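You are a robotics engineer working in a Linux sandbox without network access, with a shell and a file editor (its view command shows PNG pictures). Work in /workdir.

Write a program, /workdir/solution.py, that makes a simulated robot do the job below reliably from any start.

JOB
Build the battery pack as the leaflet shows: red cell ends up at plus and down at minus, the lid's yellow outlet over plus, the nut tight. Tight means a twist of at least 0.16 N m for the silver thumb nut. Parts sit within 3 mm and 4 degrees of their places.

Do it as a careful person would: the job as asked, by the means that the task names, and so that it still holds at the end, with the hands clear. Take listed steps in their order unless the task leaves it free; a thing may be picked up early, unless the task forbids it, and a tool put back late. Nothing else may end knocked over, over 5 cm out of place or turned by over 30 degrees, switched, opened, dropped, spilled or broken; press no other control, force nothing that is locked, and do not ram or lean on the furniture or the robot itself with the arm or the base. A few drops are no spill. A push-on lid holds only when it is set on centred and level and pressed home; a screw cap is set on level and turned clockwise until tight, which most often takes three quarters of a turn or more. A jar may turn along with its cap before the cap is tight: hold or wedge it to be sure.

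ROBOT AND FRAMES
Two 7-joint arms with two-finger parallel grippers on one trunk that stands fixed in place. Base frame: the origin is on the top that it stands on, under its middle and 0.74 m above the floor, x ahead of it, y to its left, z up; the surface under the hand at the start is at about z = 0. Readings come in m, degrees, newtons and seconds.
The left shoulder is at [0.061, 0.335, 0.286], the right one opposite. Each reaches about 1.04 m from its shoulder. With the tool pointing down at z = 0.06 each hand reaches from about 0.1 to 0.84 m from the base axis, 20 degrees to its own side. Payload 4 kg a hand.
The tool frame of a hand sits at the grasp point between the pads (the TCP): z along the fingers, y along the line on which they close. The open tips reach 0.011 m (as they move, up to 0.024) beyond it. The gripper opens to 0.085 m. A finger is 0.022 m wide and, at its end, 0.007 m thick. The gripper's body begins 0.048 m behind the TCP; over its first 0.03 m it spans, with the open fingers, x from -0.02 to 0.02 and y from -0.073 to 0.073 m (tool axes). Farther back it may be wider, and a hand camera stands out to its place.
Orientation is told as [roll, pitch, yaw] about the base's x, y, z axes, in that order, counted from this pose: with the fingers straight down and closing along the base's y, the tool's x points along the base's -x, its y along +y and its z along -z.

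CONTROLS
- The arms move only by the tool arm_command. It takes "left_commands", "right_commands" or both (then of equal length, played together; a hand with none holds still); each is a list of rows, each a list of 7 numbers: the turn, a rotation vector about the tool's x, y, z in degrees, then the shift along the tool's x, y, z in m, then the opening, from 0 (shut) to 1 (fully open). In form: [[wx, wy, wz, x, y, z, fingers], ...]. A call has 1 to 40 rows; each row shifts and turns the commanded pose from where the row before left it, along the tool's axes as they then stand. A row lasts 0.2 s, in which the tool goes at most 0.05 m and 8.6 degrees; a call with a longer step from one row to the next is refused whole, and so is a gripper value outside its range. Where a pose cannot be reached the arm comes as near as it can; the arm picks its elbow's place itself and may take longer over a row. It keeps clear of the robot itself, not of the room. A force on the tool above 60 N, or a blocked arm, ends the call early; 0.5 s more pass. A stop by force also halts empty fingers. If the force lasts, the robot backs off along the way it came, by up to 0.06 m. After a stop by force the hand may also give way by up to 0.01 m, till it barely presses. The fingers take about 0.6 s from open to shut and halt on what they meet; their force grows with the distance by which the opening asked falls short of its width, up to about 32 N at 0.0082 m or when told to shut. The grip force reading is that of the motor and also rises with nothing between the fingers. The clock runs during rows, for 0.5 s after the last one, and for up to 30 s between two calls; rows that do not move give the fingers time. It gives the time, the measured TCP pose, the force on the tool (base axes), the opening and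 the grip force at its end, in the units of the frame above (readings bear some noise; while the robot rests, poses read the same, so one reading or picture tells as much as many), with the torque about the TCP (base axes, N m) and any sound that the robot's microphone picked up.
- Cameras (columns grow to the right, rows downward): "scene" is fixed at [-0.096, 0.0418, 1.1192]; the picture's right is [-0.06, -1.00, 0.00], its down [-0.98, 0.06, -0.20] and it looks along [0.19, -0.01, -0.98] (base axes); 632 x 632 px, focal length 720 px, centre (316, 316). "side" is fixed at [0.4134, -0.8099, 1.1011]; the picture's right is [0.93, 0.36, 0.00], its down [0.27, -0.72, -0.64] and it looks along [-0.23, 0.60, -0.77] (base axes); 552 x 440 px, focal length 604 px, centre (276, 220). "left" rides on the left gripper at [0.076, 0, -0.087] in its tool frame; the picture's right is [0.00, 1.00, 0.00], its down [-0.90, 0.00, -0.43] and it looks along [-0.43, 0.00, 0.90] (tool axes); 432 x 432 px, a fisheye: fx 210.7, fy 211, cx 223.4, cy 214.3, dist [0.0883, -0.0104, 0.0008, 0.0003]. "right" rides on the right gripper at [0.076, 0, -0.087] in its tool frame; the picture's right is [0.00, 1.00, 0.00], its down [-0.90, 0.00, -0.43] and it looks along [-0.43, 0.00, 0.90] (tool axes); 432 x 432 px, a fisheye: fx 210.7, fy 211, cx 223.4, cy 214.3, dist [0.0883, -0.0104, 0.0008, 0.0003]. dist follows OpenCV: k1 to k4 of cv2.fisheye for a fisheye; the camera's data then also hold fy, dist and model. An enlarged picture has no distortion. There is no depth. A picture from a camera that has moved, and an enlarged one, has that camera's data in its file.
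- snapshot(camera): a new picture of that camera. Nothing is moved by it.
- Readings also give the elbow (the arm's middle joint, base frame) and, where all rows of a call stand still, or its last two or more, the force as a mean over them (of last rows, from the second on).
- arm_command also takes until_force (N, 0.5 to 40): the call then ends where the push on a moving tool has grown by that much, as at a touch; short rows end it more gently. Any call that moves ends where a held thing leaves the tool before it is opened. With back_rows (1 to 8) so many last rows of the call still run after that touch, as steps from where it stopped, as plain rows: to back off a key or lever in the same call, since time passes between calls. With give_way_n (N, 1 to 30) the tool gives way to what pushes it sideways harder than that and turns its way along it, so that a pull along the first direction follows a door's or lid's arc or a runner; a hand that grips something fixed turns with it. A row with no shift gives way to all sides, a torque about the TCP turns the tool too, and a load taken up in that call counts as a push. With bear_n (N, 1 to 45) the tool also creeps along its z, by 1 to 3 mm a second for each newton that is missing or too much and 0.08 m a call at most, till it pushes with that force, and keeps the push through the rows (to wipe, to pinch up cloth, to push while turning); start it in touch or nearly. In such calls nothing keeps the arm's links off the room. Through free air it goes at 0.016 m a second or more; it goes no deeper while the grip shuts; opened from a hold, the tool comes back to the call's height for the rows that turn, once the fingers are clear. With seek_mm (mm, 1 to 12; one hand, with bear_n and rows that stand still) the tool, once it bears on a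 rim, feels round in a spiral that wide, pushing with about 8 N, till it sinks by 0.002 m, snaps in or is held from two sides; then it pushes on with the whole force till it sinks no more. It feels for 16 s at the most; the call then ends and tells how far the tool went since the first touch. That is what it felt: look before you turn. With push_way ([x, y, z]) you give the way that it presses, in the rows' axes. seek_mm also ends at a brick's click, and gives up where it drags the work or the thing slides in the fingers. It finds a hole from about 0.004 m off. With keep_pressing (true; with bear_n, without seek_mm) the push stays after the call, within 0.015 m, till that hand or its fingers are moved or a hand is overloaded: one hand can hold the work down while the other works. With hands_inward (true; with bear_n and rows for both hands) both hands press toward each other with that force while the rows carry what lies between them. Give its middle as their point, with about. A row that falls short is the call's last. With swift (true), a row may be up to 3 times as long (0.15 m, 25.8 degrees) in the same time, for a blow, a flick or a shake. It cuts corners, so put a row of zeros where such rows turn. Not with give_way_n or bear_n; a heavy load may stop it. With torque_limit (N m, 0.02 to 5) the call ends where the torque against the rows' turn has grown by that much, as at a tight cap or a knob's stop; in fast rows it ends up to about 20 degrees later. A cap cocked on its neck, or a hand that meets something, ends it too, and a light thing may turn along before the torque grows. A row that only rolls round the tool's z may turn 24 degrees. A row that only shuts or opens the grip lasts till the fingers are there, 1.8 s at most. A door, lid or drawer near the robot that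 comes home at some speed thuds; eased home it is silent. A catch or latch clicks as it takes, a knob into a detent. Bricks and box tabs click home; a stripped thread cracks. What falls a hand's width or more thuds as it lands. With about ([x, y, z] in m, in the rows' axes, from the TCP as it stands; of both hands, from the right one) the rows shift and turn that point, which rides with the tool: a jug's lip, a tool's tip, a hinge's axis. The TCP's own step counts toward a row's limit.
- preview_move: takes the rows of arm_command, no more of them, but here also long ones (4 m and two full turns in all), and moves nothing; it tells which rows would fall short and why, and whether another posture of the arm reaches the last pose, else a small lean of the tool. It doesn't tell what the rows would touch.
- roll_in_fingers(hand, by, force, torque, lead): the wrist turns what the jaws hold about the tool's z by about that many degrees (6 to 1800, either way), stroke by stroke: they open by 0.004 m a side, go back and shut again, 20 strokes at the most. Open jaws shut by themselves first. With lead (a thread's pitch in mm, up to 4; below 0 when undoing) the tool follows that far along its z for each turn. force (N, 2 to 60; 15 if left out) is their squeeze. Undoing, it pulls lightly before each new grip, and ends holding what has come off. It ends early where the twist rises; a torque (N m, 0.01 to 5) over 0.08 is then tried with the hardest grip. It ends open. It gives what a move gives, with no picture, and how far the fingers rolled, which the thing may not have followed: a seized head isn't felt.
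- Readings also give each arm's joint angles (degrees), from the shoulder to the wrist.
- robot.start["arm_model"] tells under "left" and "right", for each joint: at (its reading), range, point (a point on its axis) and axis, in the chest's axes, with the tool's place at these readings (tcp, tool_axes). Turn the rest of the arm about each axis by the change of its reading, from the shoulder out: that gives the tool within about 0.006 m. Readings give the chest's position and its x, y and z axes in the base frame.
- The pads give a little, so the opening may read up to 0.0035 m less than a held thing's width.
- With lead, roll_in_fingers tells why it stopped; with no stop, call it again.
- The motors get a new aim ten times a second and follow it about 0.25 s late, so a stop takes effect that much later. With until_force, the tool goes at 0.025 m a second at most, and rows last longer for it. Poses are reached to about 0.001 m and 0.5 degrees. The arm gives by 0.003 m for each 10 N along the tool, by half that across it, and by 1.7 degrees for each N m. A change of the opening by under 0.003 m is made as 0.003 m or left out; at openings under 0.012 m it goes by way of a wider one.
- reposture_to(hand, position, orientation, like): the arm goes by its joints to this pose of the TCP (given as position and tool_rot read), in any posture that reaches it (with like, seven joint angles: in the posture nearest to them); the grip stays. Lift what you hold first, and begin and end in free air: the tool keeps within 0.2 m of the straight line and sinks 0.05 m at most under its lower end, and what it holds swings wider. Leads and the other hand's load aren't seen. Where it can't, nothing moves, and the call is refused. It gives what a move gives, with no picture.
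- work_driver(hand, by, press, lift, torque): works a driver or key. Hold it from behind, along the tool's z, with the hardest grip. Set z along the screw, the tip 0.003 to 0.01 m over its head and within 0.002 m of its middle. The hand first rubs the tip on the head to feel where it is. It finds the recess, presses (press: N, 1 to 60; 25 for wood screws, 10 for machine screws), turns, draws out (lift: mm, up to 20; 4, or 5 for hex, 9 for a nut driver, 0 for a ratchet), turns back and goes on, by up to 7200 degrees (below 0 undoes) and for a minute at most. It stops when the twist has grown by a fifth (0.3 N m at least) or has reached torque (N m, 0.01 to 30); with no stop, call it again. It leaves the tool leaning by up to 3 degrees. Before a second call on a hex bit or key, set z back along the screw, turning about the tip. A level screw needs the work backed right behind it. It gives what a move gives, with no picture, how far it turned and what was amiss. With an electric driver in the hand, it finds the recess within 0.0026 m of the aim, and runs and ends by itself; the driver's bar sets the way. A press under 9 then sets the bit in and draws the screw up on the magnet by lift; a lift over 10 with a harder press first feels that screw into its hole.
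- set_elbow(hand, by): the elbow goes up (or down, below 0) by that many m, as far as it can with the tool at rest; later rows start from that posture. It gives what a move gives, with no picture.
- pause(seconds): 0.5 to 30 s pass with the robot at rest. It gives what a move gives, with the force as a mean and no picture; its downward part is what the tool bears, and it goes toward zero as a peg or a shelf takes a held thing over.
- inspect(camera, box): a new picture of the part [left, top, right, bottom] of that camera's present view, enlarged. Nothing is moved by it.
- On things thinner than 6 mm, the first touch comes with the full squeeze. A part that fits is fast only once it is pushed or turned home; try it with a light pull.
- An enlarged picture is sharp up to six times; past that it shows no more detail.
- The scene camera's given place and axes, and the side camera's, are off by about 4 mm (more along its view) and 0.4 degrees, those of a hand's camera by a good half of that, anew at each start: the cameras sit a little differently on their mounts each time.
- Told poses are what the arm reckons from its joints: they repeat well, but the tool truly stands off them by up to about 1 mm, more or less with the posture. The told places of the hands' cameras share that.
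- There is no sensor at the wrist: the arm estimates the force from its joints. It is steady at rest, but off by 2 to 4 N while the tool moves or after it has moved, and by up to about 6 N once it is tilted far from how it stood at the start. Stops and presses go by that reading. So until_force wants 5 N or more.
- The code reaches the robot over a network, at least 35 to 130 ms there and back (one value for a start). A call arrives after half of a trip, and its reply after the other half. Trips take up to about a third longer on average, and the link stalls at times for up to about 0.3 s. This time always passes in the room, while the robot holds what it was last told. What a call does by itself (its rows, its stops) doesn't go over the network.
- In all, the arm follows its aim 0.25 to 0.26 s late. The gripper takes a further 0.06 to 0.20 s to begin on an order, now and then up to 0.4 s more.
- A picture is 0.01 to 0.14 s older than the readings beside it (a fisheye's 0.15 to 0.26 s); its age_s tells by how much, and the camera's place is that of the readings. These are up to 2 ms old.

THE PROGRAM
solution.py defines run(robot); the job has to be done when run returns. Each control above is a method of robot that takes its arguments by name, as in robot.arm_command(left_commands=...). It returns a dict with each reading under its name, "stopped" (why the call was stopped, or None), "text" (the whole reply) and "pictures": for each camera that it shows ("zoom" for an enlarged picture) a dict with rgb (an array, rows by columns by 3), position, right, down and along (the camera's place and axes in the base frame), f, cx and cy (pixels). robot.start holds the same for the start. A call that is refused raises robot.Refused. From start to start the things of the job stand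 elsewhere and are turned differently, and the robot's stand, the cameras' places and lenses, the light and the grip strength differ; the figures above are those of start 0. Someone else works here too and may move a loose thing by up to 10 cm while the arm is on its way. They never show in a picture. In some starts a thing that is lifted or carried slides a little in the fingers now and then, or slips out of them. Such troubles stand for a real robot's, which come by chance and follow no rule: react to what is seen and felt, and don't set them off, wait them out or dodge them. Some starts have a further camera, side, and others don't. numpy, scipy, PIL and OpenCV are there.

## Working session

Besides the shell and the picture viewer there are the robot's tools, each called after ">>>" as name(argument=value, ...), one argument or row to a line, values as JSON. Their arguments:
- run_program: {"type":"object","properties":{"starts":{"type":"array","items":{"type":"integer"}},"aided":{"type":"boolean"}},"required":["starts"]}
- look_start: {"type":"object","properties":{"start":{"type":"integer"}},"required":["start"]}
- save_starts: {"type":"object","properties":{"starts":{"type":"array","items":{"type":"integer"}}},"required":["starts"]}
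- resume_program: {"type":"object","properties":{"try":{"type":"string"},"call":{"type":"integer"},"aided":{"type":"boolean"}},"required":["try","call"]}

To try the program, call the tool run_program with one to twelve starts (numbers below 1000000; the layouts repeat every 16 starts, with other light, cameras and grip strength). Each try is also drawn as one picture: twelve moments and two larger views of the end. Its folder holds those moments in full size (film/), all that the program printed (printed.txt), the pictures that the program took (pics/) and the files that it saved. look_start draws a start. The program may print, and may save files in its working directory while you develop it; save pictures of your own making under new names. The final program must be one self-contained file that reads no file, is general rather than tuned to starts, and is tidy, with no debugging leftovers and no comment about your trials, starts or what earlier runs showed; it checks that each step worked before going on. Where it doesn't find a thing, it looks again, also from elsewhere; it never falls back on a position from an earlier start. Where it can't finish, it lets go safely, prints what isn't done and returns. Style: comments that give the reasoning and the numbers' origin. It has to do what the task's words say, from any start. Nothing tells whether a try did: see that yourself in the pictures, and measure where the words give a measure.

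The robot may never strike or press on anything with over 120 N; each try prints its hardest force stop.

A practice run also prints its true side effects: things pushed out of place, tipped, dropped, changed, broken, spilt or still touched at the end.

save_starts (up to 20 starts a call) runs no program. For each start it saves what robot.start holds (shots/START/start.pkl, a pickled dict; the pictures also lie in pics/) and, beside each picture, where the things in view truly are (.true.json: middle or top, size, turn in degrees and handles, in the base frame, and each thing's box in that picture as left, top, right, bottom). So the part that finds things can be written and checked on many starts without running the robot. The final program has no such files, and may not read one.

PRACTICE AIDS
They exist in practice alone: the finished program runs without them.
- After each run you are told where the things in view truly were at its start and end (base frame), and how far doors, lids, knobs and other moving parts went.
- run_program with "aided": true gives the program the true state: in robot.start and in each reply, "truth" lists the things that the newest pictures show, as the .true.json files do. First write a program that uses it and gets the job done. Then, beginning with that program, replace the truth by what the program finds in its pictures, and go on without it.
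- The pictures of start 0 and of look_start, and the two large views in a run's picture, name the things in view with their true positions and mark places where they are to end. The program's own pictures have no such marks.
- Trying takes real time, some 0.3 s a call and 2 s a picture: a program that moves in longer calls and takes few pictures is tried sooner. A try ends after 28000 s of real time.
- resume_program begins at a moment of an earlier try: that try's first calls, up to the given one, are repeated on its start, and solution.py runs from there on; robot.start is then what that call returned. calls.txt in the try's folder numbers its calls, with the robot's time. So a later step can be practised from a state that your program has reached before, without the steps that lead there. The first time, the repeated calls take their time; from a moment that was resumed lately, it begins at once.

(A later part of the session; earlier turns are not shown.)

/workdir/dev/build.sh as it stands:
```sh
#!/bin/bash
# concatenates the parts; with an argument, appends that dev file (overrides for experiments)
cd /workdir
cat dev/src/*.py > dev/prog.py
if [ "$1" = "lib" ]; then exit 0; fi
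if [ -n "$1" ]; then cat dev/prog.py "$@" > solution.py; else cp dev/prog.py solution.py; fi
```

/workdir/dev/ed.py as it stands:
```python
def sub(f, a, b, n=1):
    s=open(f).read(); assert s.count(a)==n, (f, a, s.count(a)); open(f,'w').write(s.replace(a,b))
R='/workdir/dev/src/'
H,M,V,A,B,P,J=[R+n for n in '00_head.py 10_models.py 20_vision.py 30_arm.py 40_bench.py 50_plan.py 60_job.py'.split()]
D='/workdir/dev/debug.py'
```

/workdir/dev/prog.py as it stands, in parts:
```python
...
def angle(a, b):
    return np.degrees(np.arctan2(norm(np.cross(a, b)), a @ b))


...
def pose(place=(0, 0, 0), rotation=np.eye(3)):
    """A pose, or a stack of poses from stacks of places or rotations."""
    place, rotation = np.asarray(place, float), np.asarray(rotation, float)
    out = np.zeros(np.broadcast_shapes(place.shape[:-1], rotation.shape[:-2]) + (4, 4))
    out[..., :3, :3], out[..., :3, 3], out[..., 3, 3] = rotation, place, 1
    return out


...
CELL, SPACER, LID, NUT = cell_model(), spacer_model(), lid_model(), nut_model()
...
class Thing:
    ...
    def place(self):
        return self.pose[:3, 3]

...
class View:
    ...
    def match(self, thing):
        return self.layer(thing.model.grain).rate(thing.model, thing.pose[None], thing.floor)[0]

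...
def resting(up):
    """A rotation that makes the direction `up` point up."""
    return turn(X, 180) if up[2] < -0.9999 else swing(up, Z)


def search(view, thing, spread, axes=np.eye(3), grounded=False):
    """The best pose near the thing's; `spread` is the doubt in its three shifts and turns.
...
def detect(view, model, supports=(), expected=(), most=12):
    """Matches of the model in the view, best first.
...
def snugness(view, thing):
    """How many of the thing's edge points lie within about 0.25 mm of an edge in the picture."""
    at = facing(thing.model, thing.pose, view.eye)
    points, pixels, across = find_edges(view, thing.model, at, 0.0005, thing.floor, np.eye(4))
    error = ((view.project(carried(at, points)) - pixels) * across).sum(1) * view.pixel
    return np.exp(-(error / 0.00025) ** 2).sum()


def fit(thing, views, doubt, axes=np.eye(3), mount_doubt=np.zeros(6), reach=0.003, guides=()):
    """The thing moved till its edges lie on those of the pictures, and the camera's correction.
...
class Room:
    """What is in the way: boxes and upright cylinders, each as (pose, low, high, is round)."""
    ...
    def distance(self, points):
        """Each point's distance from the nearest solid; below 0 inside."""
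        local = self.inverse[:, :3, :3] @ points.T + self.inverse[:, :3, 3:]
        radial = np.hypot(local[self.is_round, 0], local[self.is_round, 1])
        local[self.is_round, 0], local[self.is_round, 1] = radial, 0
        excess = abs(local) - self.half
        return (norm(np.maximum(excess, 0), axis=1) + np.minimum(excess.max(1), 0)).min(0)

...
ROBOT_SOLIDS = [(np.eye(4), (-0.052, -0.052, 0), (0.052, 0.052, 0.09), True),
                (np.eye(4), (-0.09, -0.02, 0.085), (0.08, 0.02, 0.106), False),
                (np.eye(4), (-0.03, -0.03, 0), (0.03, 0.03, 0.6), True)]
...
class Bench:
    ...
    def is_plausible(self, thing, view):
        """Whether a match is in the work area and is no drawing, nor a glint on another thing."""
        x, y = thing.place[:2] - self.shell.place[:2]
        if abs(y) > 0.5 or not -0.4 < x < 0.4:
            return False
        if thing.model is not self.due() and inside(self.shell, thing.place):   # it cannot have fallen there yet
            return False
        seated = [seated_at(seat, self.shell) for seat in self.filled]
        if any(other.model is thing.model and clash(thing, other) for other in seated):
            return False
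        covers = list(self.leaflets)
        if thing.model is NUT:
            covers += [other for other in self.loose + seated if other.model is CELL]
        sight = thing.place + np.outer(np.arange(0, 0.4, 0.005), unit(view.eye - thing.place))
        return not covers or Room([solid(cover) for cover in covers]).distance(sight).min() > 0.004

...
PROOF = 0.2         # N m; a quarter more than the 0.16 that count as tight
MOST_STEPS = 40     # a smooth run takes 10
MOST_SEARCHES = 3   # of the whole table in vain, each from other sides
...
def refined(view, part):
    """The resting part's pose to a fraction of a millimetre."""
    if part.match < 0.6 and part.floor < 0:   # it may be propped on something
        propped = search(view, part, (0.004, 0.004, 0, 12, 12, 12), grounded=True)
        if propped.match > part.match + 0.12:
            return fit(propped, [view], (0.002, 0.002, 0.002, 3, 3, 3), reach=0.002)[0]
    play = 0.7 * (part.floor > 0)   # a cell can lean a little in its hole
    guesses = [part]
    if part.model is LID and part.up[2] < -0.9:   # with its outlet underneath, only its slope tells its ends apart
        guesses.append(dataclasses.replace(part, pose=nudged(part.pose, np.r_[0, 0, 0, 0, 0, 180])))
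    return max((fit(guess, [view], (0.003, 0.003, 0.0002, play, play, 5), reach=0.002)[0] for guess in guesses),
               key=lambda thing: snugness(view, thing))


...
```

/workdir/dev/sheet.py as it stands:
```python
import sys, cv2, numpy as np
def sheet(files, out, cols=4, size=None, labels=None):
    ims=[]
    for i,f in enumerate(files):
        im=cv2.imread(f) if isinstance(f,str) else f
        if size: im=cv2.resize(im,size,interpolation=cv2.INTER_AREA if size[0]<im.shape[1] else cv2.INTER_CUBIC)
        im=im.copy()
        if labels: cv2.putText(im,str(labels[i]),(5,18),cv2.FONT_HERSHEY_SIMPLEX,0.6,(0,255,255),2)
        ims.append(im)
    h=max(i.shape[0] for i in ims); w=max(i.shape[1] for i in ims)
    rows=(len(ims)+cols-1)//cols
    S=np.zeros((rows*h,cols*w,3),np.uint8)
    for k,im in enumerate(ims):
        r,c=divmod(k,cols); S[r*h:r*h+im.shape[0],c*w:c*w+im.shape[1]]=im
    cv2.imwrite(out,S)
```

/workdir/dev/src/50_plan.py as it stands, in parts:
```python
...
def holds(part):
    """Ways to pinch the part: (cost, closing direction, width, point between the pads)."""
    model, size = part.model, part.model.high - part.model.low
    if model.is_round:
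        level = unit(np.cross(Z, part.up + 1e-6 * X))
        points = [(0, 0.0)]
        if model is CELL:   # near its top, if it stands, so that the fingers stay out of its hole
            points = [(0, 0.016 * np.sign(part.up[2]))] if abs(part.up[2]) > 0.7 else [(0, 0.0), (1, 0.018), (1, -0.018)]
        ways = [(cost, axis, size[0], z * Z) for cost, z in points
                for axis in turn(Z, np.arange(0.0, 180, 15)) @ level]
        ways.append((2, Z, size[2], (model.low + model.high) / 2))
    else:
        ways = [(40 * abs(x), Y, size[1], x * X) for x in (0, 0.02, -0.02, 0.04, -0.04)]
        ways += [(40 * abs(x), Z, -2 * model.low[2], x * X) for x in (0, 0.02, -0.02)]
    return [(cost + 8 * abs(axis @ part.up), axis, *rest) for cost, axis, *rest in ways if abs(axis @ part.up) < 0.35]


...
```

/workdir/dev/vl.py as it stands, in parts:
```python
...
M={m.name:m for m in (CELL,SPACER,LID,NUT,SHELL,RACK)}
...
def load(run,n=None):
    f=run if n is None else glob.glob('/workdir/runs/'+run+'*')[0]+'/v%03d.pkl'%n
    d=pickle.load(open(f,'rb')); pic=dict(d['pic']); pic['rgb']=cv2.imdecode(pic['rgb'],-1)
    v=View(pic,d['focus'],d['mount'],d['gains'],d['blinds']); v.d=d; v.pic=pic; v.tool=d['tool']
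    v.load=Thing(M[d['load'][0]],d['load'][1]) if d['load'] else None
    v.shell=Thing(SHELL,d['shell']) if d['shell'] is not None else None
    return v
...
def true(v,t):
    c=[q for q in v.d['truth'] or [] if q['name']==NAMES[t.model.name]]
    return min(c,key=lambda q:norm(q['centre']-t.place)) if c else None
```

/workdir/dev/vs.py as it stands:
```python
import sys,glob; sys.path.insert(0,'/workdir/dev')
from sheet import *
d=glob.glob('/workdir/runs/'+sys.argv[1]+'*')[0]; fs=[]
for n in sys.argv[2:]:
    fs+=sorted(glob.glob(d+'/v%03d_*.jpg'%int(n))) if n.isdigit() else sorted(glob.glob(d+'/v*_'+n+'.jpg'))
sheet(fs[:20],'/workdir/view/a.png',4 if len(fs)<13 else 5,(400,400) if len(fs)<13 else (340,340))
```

```bash
cd /workdir; cat > dev/p1.py <<'EOF'
from vl import *
import subprocess
L=subprocess.run("grep -H -E 'refined v[0-9]* (spacer|lid|cell)' /workdir/runs/02[4-9]*/log.txt /workdir/runs/03*/log.txt",shell=True,capture_output=True,text=True).stdout.strip().split('\n')
out=[]
for l in L:
    m=re.search(r'refined v(\d+) (\w+) m([\d.]+) \[([^\]]*)\] up\[([^\]]*)\] b([-\d.]+).*tilt (\d+) yaw',l)
    if not m: continue
    run=l.split('/')[3]; n=int(m.group(1)); model=M[m.group(2)]; tilt=int(m.group(7))
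    if model is CELL and tilt in (0,1,179,180,2,178): continue
    out.append((run,n,model.name,tilt,float(m.group(3)),m.group(5)))
import collections
print(collections.Counter((o[2],o[3]) for o in out))
for o in out:
    if o[3] not in (0,90,180,175): print(o)
pickle.dump(out,open('/tmp/refined.pkl','wb'))
EOF
cd dev; python3 p1.py; cd ..; python3 dev/vs.py 033_start42 47 49 55 
```

```text
Counter({('lid', 0): 28, ('spacer', 0): 26, ('cell', 90): 21, ('lid', 175): 20, ('spacer', 158): 5, ('lid', 90): 2, ('spacer', 180): 2, ('spacer', 9): 1, ('spacer', 22): 1})
('026_start42', 44, 'spacer', 9, 0.96, '0. 0. 1.')
('033_start22', 38, 'spacer', 22, 0.92, ' 0.36 -0.12  0.93')
('033_start42', 47, 'spacer', 158, 0.76, '0. 0. 1.')
('033_start42', 55, 'spacer', 158, 0.65, '0. 0. 1.')
('033_start42', 56, 'spacer', 158, 0.76, '0. 0. 1.')
('033_start42', 64, 'spacer', 158, 0.65, '0. 0. 1.')
('033_start42', 72, 'spacer', 158, 0.76, '0. 0. 1.')
```

View /workdir/view/a.png

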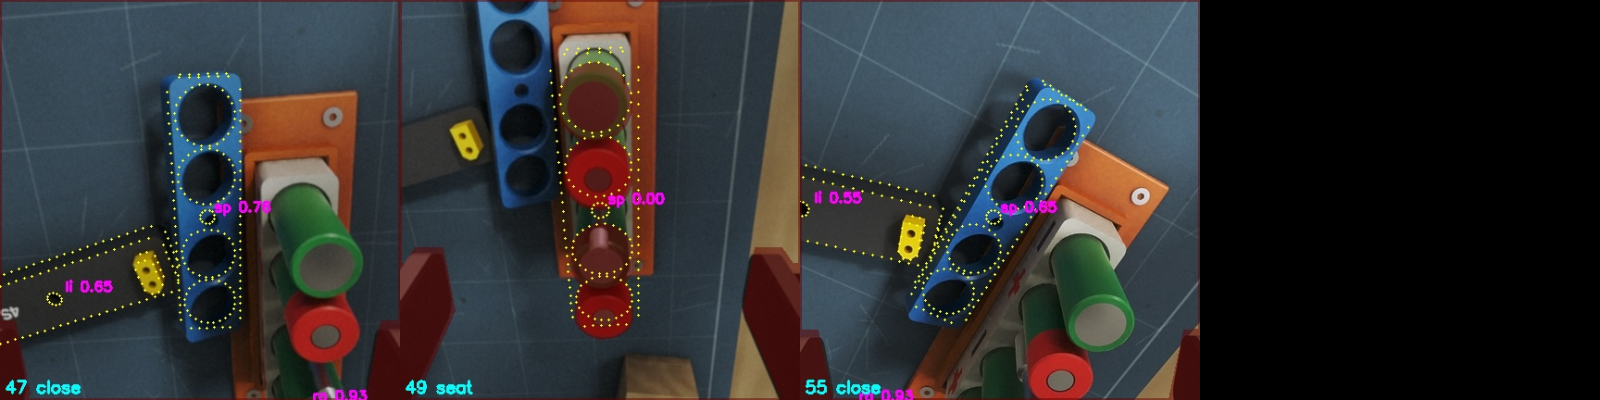

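```bash
cd /workdir; cat > dev/p2.py <<'EOF'
from vl import *
cases=pickle.load(open('/tmp/refined.pkl','rb'))
sel=cases[int(sys.argv[1])::2]
import subprocess
for run,n,name,tilt,m,up in sel:
    l=subprocess.run("grep -E 'refined v%d ' /workdir/runs/%s/log.txt"%(n,run),shell=True,capture_output=True,text=True).stdout
    g=re.search(r'm([\d.]+) \[([^\]]*)\] up\[([^\]]*)\] b([-\d.]+)',l)
    v=load(run,n); model=M[name]; place=np.array(g.group(2).split(),float)/1000
    found=[t for t in detect(v,model,expected=[place],most=0)]
    if not found: print(run,n,'none'); continue
    part=found[0]; t=true(v,part)
    part.match=max(part.match,.61); flat=refined(v,part)
    t0=time.time()
    rough=search(v, part, (0.004, 0.004, 0, 12, 12, 12), grounded=True)
    free=search(v, part, (0.004, 0.004, .004, 12, 12, 12))
    res=[]
    for r in (rough,free):
        p=fit(r, [v], (0.002, 0.002, 0.002, 3, 3, 3), reach=0.002)[0]
        res.append('m%.2f s%.0f x%.2f z%.1f t%.0f'%(v.match(p),snugness(v,p),snugness(v,p)/snugness(v,flat),p.place[2]*1000,angle(p.up,part.up) if not model.is_round else np.degrees(np.arcsin(abs(p.up[2])))))
    print(run[:11],n,name[:3],tilt,'z%.0f'%(t['centre'][2]*1000),'flat m%.2f s%.0f |'%(v.match(flat),snugness(v,flat)),' | '.join(res))
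EOF
cd dev; python3 p2.py 0 > /tmp/a0 & python3 p2.py 1 > /tmp/a1; wait; cat /tmp/a0 /tmp/a1 | sort -k3,4
```

```text
026_start16 31 cel 90 z11 flat m0.79 s58 | m0.80 s73 x1.27 z12.3 t1 | m0.81 s38 x0.65 z3.6 t6
026_start22 28 cel 90 z11 flat m0.87 s56 | m0.88 s60 x1.08 z9.6 t0 | m0.87 s43 x0.77 z10.4 t2
026_start22 33 cel 90 z11 flat m0.70 s47 | m0.70 s50 x1.08 z10.7 t1 | m0.70 s52 x1.12 z10.0 t0
026_start25 28 cel 90 z11 flat m0.67 s44 | m0.71 s53 x1.19 z9.6 t1 | m0.71 s54 x1.22 z9.4 t1
026_start35 37 cel 90 z11 flat m0.79 s47 | m0.79 s48 x1.02 z10.8 t1 | m0.83 s39 x0.83 z1.6 t8
026_start35 41 cel 90 z11 flat m0.75 s52 | m0.75 s52 x0.99 z8.8 t1 | m0.80 s49 x0.93 z3.4 t6
026_start35 45 cel 90 z11 flat m0.70 s55 | m0.70 s57 x1.03 z10.3 t1 | m0.84 s47 x0.85 z4.5 t5
026_start35 49 cel 90 z11 flat m0.76 s49 | m0.75 s52 x1.06 z10.2 t1 | m0.79 s49 x1.00 z4.0 t5
026_start35 53 cel 90 z10 flat m0.77 s50 | m0.76 s55 x1.09 z10.8 t1 | m0.83 s50 x1.00 z2.6 t6
026_start35 57 cel 90 z11 flat m0.85 s49 | m0.84 s52 x1.07 z10.1 t1 | m0.83 s50 x1.03 z3.8 t5
026_start35 61 cel 90 z11 flat m0.77 s61 | m0.77 s62 x1.02 z10.9 t1 | m0.78 s47 x0.77 z4.7 t5
026_start35 65 cel 90 z11 flat m0.73 s46 | m0.73 s50 x1.08 z12.4 t2 | m0.78 s41 x0.89 z7.6 t3
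026_start35 69 cel 90 z11 flat m0.78 s47 | m0.77 s58 x1.25 z12.5 t2 | m0.80 s33 x0.71 z1.2 t11
026_start42 32 cel 90 z11 flat m0.66 s55 | m0.66 s59 x1.07 z9.8 t0 | m0.77 s40 x0.72 z0.7 t11
033_start22 16 cel 90 z11 flat m0.73 s53 | m0.72 s62 x1.17 z11.4 t1 | m0.85 s37 x0.70 z-0.9 t13
033_start25 27 cel 90 z11 flat m0.73 s36 | m0.73 s52 x1.44 z12.3 t3 | m0.72 s52 x1.44 z12.5 t3
033_start35 27 cel 90 z11 flat m0.72 s57 | m0.71 s62 x1.08 z10.5 t1 | m0.80 s53 x0.93 z2.3 t8
033_start35 35 cel 90 z11 flat m0.66 s44 | m0.66 s43 x0.98 z10.5 t0 | m0.82 s39 x0.88 z1.7 t10
033_start35 40 cel 90 z11 flat m0.68 s49 | m0.69 s57 x1.16 z9.0 t1 | m0.71 s48 x0.98 z3.3 t6
033_start35 45 cel 90 z11 flat m0.68 s53 | m0.69 s52 x1.00 z9.7 t0 | m0.79 s30 x0.57 z2.2 t14
033_start42 32 cel 90 z11 flat m0.73 s50 | m0.72 s62 x1.24 z11.9 t2 | m0.72 s43 x0.86 z2.4 t9
024_start16 39 lid 0 z11 flat m0.69 s82 | m0.69 s88 x1.07 z7.9 t1 | m0.68 s85 x1.03 z7.7 t3
024_start23 35 lid 0 z11 flat m0.62 s80 | m0.59 s80 x1.00 z7.5 t1 | m0.61 s73 x0.91 z6.5 t1
024_start26 35 lid 0 z11 flat m0.55 s71 | m0.57 s77 x1.09 z8.0 t1 | m0.56 s50 x0.70 z7.0 t7
024_start28 49 lid 0 z11 flat m0.62 s83 | m0.61 s84 x1.01 z7.6 t1 | m0.62 s85 x1.02 z7.2 t1
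024_start31 39 lid 0 z11 flat m0.56 s89 | m0.56 s89 x1.00 z7.3 t1 | m0.56 s89 x1.00 z7.2 t0
026_start16 48 lid 0 z11 flat m0.68 s80 | m0.68 s87 x1.08 z7.8 t0 | m0.68 s87 x1.08 z7.8 t0
026_start16 52 lid 0 z11 flat m0.76 s81 | m0.75 s82 x1.02 z7.7 t5 | m0.76 s85 x1.06 z7.6 t1
026_start22 54 lid 0 z11 flat m0.73 s91 | m0.70 s90 x1.00 z7.1 t1 | m0.74 s91 x1.00 z7.0 t0
026_start22 58 lid 0 z11 flat m0.68 s87 | m0.68 s88 x1.01 z7.4 t1 | m0.68 s88 x1.00 z7.3 t1
026_start30 40 lid 0 z11 flat m0.62 s66 | m0.63 s73 x1.10 z8.5 t3 | m0.63 s72 x1.09 z8.1 t3
026_start30 44 lid 0 z11 flat m0.62 s63 | m0.63 s72 x1.16 z8.3 t0 | m0.63 s72 x1.16 z8.2 t1
026_start30 48 lid 0 z11 flat m0.66 s59 | m0.64 s68 x1.16 z8.5 t3 | m0.64 s66 x1.12 z7.9 t1
026_start35 86 lid 0 z11 flat m0.63 s76 | m0.61 s78 x1.03 z8.2 t4 | m0.62 s83 x1.09 z7.9 t1
026_start35 98 lid 0 z11 flat m0.63 s74 | m0.63 s78 x1.05 z8.0 t1 | m0.64 s76 x1.02 z7.7 t3
026_start42 138 lid 0 z11 flat m0.50 s59 | m0.51 s67 x1.13 z8.8 t3 | m0.55 s51 x0.85 z5.8 t3
026_start42 142 lid 0 z11 flat m0.61 s59 | m0.60 s76 x1.28 z8.4 t0 | m0.65 s50 x0.85 z2.6 t4
028_start10 35 lid 0 z11 flat m0.73 s83 | m0.73 s83 x0.99 z7.4 t1 | m0.73 s84 x1.01 z7.1 t0
028_start35 40 lid 0 z11 flat m0.65 s81 | m0.63 s77 x0.96 z8.0 t3 | m0.64 s81 x1.00 z7.5 t1
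028_start35 63 lid 0 z11 flat m0.79 s107 | m0.79 s109 x1.02 z7.3 t0 | m0.79 s109 x1.02 z7.3 t0
029_start42 4 lid 0 z11 flat m0.52 s61 | m0.51 s71 x1.16 z8.2 t0 | m0.51 s65 x1.06 z7.6 t2
033_start22 42 lid 0 z11 flat m0.71 s90 | m0.71 s90 x1.00 z7.1 t2 | m0.71 s91 x1.01 z6.8 t1
033_start22 46 lid 0 z11 flat m0.56 s81 | m0.57 s83 x1.02 z7.4 t0 | m0.57 s83 x1.02 z7.3 t0
033_start25 42 lid 0 z11 flat m0.62 s74 | m0.62 s76 x1.03 z7.4 t2 | m0.62 s75 x1.01 z7.0 t3
033_start25 46 lid 0 z11 flat m0.61 s66 | m0.62 s71 x1.07 z7.6 t1 | m0.62 s70 x1.05 z7.3 t1
033_start35 71 lid 0 z11 flat m0.63 s78 | m0.62 s75 x0.96 z7.7 t4 | m0.61 s71 x0.91 z7.6 t6
033_start35 81 lid 0 z11 flat m0.57 s84 | m0.58 s87 x1.03 z7.5 t0 | m0.57 s85 x1.01 z7.3 t1
033_start42 79 lid 0 z11 flat m0.54 s61 | m0.54 s75 x1.22 z8.4 t0 | m0.55 s69 x1.14 z8.0 t2
033_start42 83 lid 0 z11 flat m0.58 s63 | m0.58 s71 x1.12 z8.2 t0 | m0.58 s70 x1.11 z8.1 t1
024_start26 39 lid 175 z8 flat m0.52 s89 | m0.59 s102 x1.15 z11.9 t2 | m0.54 s108 x1.22 z11.3 t1
024_start26 43 lid 175 z8 flat m0.51 s95 | m0.63 s95 x1.00 z14.3 t7 | m0.64 s98 x1.03 z12.4 t9
024_start26 47 lid 175 z8 flat m0.54 s111 | m0.59 s111 x1.00 z11.6 t2 | m0.55 s113 x1.02 z11.3 t1
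024_start26 50 lid 175 z8 flat m0.52 s91 | m0.65 s92 x1.01 z14.3 t7 | m0.60 s97 x1.06 z12.3 t9
024_start26 54 lid 175 z8 flat m0.58 s101 | m0.60 s111 x1.11 z15.2 t7 | m0.68 s79 x0.78 z9.8 t12
024_start26 55 lid 175 z8 flat m0.60 s129 | m0.57 s106 x0.82 z15.1 t4 | m0.68 s86 x0.67 z6.9 t10
024_start26 58 lid 175 z8 flat m0.54 s62 | m0.60 s113 x1.80 z15.0 t7 | m0.64 s80 x1.28 z9.8 t14
024_start26 59 lid 175 z8 flat m0.61 s127 | m0.62 s79 x0.62 z20.8 t13 | m0.67 s74 x0.58 z10.0 t10
024_start26 62 lid 175 z8 flat m0.59 s102 | m0.60 s64 x0.63 z15.9 t5 | m0.70 s85 x0.83 z9.0 t12
024_start26 63 lid 175 z8 flat m0.61 s128 | m0.64 s76 x0.59 z20.0 t13 | m0.70 s82 x0.64 z6.7 t11
024_start26 66 lid 175 z8 flat m0.59 s104 | m0.61 s116 x1.11 z15.1 t7 | m0.58 s63 x0.60 z12.5 t3
024_start26 67 lid 175 z8 flat m0.61 s129 | m0.62 s77 x0.59 z19.5 t13 | m0.68 s83 x0.64 z6.1 t11
024_start26 70 lid 175 z8 flat m0.59 s101 | m0.62 s117 x1.16 z15.2 t7 | m0.64 s79 x0.78 z7.8 t14
024_start26 71 lid 175 z8 flat m0.59 s127 | m0.63 s80 x0.62 z20.0 t12 | m0.68 s83 x0.65 z7.6 t12
024_start26 74 lid 175 z8 flat m0.57 s104 | m0.64 s61 x0.59 z15.0 t7 | m0.64 s101 x0.97 z17.4 t6
024_start26 75 lid 175 z8 flat m0.59 s129 | m0.59 s107 x0.83 z11.9 t4 | m0.66 s81 x0.63 z6.5 t13
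024_start26 78 lid 175 z8 flat m0.58 s99 | m0.63 s91 x0.93 z11.7 t8 | m0.65 s97 x0.98 z6.3 t10
024_start26 79 lid 175 z8 flat m0.61 s129 | m0.63 s76 x0.59 z19.8 t13 | m0.60 s98 x0.76 z15.4 t6
025_start26 1 lid 175 z8 flat m0.52 s92 | m0.66 s81 x0.89 z14.6 t7 | m0.66 s98 x1.07 z12.5 t9
025_start26 5 lid 175 z8 flat m0.52 s92 | m0.66 s89 x0.96 z14.3 t6 | m0.63 s109 x1.19 z11.0 t8
025_start26 8 lid 90 z57 flat m0.70 s82 | m0.71 s88 x1.08 z56.3 t0 | m0.71 s88 x1.08 z56.3 t0
028_start35 58 lid 90 z14 flat m0.50 s50 | m0.51 s59 x1.18 z17.0 t3 | m0.41 s57 x1.15 z15.8 t1
024_start16 31 spa 0 z6 flat m0.94 s119 | m0.94 s128 x1.07 z6.4 t1 | m0.93 s128 x1.07 z6.3 t1
024_start16 35 spa 0 z6 flat m0.97 s119 | m0.97 s129 x1.08 z7.0 t2 | m0.97 s128 x1.08 z6.9 t2
024_start23 31 spa 0 z6 flat m0.93 s126 | m0.93 s140 x1.11 z6.7 t1 | m0.95 s113 x0.90 z4.1 t5
024_start26 31 spa 0 z6 flat m0.97 s112 | m0.96 s136 x1.22 z7.1 t1 | m0.96 s135 x1.21 z7.0 t1
024_start28 41 spa 0 z6 flat m0.79 s117 | m0.77 s134 x1.15 z6.7 t1 | m0.85 s89 x0.76 z3.7 t7
024_start28 45 spa 0 z6 flat m0.66 s112 | m0.65 s134 x1.19 z7.0 t1 | m0.73 s71 x0.64 z3.6 t3
024_start31 35 spa 0 z6 flat m0.93 s118 | m0.92 s133 x1.13 z6.8 t1 | m0.92 s127 x1.08 z6.6 t2
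026_start16 40 spa 0 z6 flat m0.94 s107 | m0.93 s123 x1.16 z6.7 t1 | m0.93 s124 x1.16 z6.4 t2
026_start22 46 spa 0 z6 flat m0.92 s125 | m0.92 s136 x1.09 z6.4 t1 | m0.93 s85 x0.68 z0.8 t5
026_start22 50 spa 0 z6 flat m0.93 s123 | m0.92 s137 x1.11 z6.5 t1 | m0.92 s131 x1.06 z6.2 t0
026_start30 32 spa 0 z6 flat m0.89 s94 | m0.89 s106 x1.13 z6.8 t0 | m0.90 s77 x0.82 z2.0 t2
026_start30 36 spa 0 z6 flat m0.94 s84 | m0.94 s108 x1.29 z7.4 t1 | m0.95 s78 x0.93 z4.7 t3
026_start35 78 spa 0 z6 flat m0.91 s107 | m0.91 s119 x1.11 z6.7 t0 | m0.92 s82 x0.76 z3.1 t4
026_start35 82 spa 0 z6 flat m0.90 s113 | m0.90 s125 x1.10 z6.7 t1 | m0.94 s59 x0.52 z-0.2 t6
026_start42 39 spa 0 z6 flat m0.97 s122 | m0.96 s133 x1.09 z6.5 t1 | m0.96 s132 x1.07 z6.1 t1
028_start10 31 spa 0 z6 flat m0.92 s128 | m0.92 s139 x1.09 z6.5 t1 | m0.92 s131 x1.03 z6.1 t2
028_start35 36 spa 0 z6 flat m0.90 s115 | m0.89 s123 x1.08 z6.4 t1 | m0.89 s122 x1.06 z6.3 t1
033_start22 34 spa 0 z6 flat m0.93 s148 | m0.93 s151 x1.02 z5.8 t0 | m0.93 s151 x1.02 z5.8 t0
033_start25 34 spa 0 z6 flat m0.92 s88 | m0.91 s105 x1.19 z6.6 t2 | m0.91 s101 x1.15 z6.4 t2
033_start25 38 spa 0 z6 flat m0.91 s89 | m0.90 s99 x1.11 z6.8 t1 | m0.90 s97 x1.10 z6.3 t1
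033_start35 52 spa 0 z6 flat m0.90 s112 | m0.89 s121 x1.09 z6.6 t1 | m0.93 s61 x0.55 z-0.0 t5
033_start35 56 spa 0 z6 flat m0.90 s113 | m0.89 s128 x1.13 z6.8 t1 | m0.92 s75 x0.67 z-0.5 t5
033_start35 60 spa 0 z6 flat m0.85 s118 | m0.87 s144 x1.22 z6.6 t2 | m0.87 s141 x1.20 z6.3 t2
033_start35 63 spa 0 z6 flat m0.90 s117 | m0.89 s130 x1.12 z6.7 t1 | m0.89 s123 x1.05 z6.3 t3
033_start35 67 spa 0 z6 flat m0.93 s107 | m0.92 s126 x1.18 z6.9 t1 | m0.92 s120 x1.12 z6.6 t2
033_start42 39 spa 0 z6 flat m0.96 s122 | m0.96 s133 x1.09 z6.5 t1 | m0.96 s133 x1.09 z6.3 t1
033_start42 47 spa 158 z14 flat m0.68 s55 | m0.83 s151 x2.72 z15.2 t21 | m0.81 s74 x1.33 z8.1 t14
033_start42 55 spa 158 z14 flat m0.64 s37 | m0.83 s157 x4.20 z14.4 t22 | m0.82 s98 x2.61 z10.1 t20
033_start42 56 spa 158 z14 flat m0.67 s60 | m0.82 s147 x2.45 z15.4 t21 | m0.82 s147 x2.45 z15.5 t21
033_start42 64 spa 158 z14 flat m0.62 s39 | m0.82 s160 x4.12 z14.5 t22 | m0.79 s86 x2.21 z7.5 t24
033_start42 72 spa 158 z14 flat m0.70 s57 | m0.84 s70 x1.23 z9.2 t12 | m0.80 s79 x1.39 z7.7 t15
026_start16 44 spa 180 z6 flat m0.91 s110 | m0.90 s125 x1.14 z6.5 t1 | m0.92 s94 x0.86 z1.9 t4
033_start42 75 spa 180 z6 flat m0.92 s130 | m0.91 s138 x1.06 z6.3 t1 | m0.92 s134 x1.03 z6.0 t2
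033_start22 38 spa 22 z27 flat m0.44 s33 | m0.91 s138 x4.12 z27.9 t22 | m0.76 s54 x1.60 z9.2 t17
026_start42 44 spa 9 z8 flat m0.94 s90 | m0.94 s125 x1.39 z7.9 t6 | m0.94 s125 x1.38 z7.7 t7
```

```bash
cd /workdir; cat > /tmp/e1.py <<'EOF'
import sys; sys.path.insert(0,'/workdir/dev')
from ed import *
sub(J,'''    if part.match < 0.6 and part.floor < 0:   # it may be propped on something
        propped = search(view, part, (0.004, 0.004, 0, 12, 12, 12), grounded=True)
        if propped.match > part.match + 0.12:
            return fit(propped, [view], (0.002, 0.002, 0.002, 3, 3, 3), reach=0.002)[0]
    play''','''    play''')
sub(J,'''    return max((fit(guess, [view], (0.003, 0.003, 0.0002, play, play, 5), reach=0.002)[0] for guess in guesses),
               key=lambda thing: snugness(view, thing))
''','''    level = max((fit(guess, [view], (0.003, 0.003, 0.0002, play, play, 5), reach=0.002)[0] for guess in guesses),
                key=lambda thing: snugness(view, thing))
    if part.floor > 0:
        return level
    # It may be propped on something; a freer fit is always a little snugger, so it has to be far better.
    rough = search(view, part, (0.004, 0.004, 0, 12, 12, 12), grounded=True)
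    propped, _ = fit(rough, [view], (0.002, 0.002, 0.002, 3, 3, 3), reach=0.002)
    return propped if snugness(view, propped) > 1.7 * snugness(view, level) else level
''')
sub(B,'''        if abs(y) > 0.5 or not -0.4 < x < 0.4:
            return False
''','''        if abs(y) > 0.5 or abs(x) > 0.4 or Room(ROBOT_SOLIDS).distance(thing.place[None])[0] < 0:
            return False
''')
sub(J,"MOST_STEPS = 40 ","MOST_STEPS = 60 ")
EOF
python3 /tmp/e1.py; dev/build.sh; cat > dev/p3.py <<'EOF'
from vl import *
import subprocess, prog
L=subprocess.run("grep -H -E 'refined v[0-9]* (nut|cell)' /workdir/runs/02[89]*/log.txt /workdir/runs/03*/log.txt",shell=True,capture_output=True,text=True).stdout.strip().split('\n')
S=prog.snugness; last=[]
def s2(v,t): r=S(v,t); last.append(r); return r
prog.snugness=s2
out={}
for l in L[int(sys.argv[1])::2]:
    g=re.search(r'refined v(\d+) (\w+) m([\d.]+) \[([^\]]*)\] up\[([^\]]*)\] b([-\d.]+).*tilt (\d+) yaw',l)
    if not g: continue
    run=l.split('/')[3]; v=load(run,int(g.group(1))); model=M[g.group(2)]; place=np.array(g.group(4).split(),float)/1000
    if model is CELL and abs(place[2]-.035)>.002: continue
    up,h=min(model.rests,key=lambda r:abs(r[0][2]-float(g.group(5).split()[2])))
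    part=search(v,Thing(model,pose([*place[:2],h],resting(up))),(.002,.002,0,0,0,180*(abs(up[2])<1))); last.clear()
    prog.refined(v,part); out.setdefault((model.name,g.group(7)),[]).append(round(last[-2]/last[-1],2))
for k,r in out.items(): print(k,sorted(map(float,r)))
EOF
cd dev; python3 p3.py 0 > /tmp/a0 & python3 p3.py 1 > /tmp/a1; wait; cat /tmp/a0 /tmp/a1
```

```text
('cell', '0') [1.03, 1.27, 1.42]
('nut', '0') [0.39, 0.5, 0.51, 0.68, 0.69, 0.79, 0.97, 1.01, 1.01, 1.11, 1.15, 1.17, 1.43]
('nut', '90') [1.11, 1.13, 1.21, 1.24, 1.35]
('nut', '180') [1.16, 1.2, 1.35, 1.4]
('cell', '180') [1.16]
('nut', '0') [0.48, 0.48, 0.64, 0.73, 0.92, 0.94, 0.99, 1.01, 1.09, 1.15, 1.18, 1.42]
('nut', '180') [1.18, 1.23, 1.24, 1.27]
('nut', '90') [0.99, 1.13, 1.26, 1.36, 1.4]
('cell', '0') [1.16]
('nut', '45') [1.29]
```

```bash
cd /workdir; sed -i 's/if abs(axis @ part.up) < 0.35\]/if abs(axis @ part.up) < 0.45]/' dev/src/50_plan.py; dev/build.sh; awk 'length>120{print FILENAME":"FNR": "length": "$0}' dev/src/*.py; python3 - <<'EOF'
import ast,re
src=open('/workdir/solution.py').read(); t=ast.parse(src)
names=[n.name for n in ast.walk(t) if isinstance(n,(ast.FunctionDef,ast.ClassDef))]
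names+=[x.id for n in t.body if isinstance(n,ast.Assign) for tg in n.targets for x in ast.walk(tg) if isinstance(x,ast.Name)]
names+=[n.attr for n in ast.walk(t) if isinstance(n,ast.Attribute) and isinstance(n.ctx,ast.Store)]
for n in sorted(set(names)):
    if len(re.findall(r'\b'+n+r'\b',src))<2: print('unused',n)
for f in ast.walk(t):
    if isinstance(f,ast.FunctionDef):
        st={x.id for x in ast.walk(f) if isinstance(x,ast.Name) and isinstance(x.ctx,ast.Store)}|{a.arg for a in f.args.args}
        ld={x.id for x in ast.walk(f) if isinstance(x,ast.Name) and isinstance(x.ctx,ast.Load)}
        if st-ld-{'_'}: print(f.name,st-ld)
import glob,pickle
print([int(d.split('/')[-1]) for d in glob.glob('/workdir/shots/*') if 'side' not in pickle.load(open(d+'/start.pkl','rb'))['pictures']])
EOF
```

```text
dev/src/30_arm.py:155: 123:         """The joint angles for this pose, with the elbow as high as it goes and the forearm twisted most nearly `like`."""
dev/src/30_arm.py:237: 124:         return tool_pose(self.shoulder + turn(Z, ahead) @ [0.33, 0, 0.07], ahead + 180 + np.clip(self.twist(tool), -90, 90))
dev/src/50_plan.py:68: 121:             points = [(0, 0.016 * np.sign(part.up[2]))] if abs(part.up[2]) > 0.7 else [(0, 0.0), (1, 0.018), (1, -0.018)]
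dev/src/50_plan.py:115: 125:                 if left > 0 or (model is SPACER and point.any()):   # held off its middle, it would rock on the post's collar
dev/src/50_plan.py:152: 123:     spots = np.array([(a, b, 0.0) for a in np.arange(x - 0.16, x + 0.2, 0.02) for b in np.arange(y - 0.3, y + 0.31, 0.02)])
dev/src/50_plan.py:204: 121:         queue += [(cost + price + bench.whim(), next(tickets), Plan(arm, part, *details)) for arm, price in arms.items()]
dev/src/60_job.py:317: 124:             arm.strain(shifted(above, offset)) + 30 * norm(offset) - 200 * min(room.distance(behind + offset).min(), 0.03)))
lid_model {'z'}
[]
```

```bash
cd /workdir; ls; ls dev dev/src; wc -l dev/src/*; cat dev/build.sh
```

```text
dev
pics
runs
shots
solution.py
start0
view
dev:
__pycache__
build.sh
col.py
debug.py
ed.py
g3.py
geo.py
geo2.py
kin.py
mc.py
mc2.sh
mcd.py
n1.py
n2.py
n3.py
n4.py
notight.py
p1.py
p2.py
p3.py
pk.py
prog.py
q1.py
q2.py
q3.py
q4.py
res.py
s1.py
sheet.py
short.py
src
src_v1
src_v2
src_v3
t1.py
t2.py
t3.py
t4.py
t5.py
t6.py
t7.py
u1.py
u2.py
vl.py
vs.py
x_drop.py
x_n1.py
x_n2.py
x_nut.py
x_rp.py
x_rp2.py
x_rp3.py
xlib.py

dev/src:
00_head.py
10_models.py
20_vision.py
30_arm.py
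40_bench.py
50_plan.py
60_job.py
   86 dev/src/00_head.py
  232 dev/src/10_models.py
  421 dev/src/20_vision.py
  387 dev/src/30_arm.py
  124 dev/src/40_bench.py
  254 dev/src/50_plan.py
  493 dev/src/60_job.py
 1997 total
#!/bin/bash
# concatenates the parts; with an argument, appends that dev file (overrides for experiments)
cd /workdir
cat dev/src/*.py > dev/prog.py
if [ "$1" = "lib" ]; then exit 0; fi
if [ -n "$1" ]; then cat dev/prog.py "$@" > solution.py; else cp dev/prog.py solution.py; fi
```

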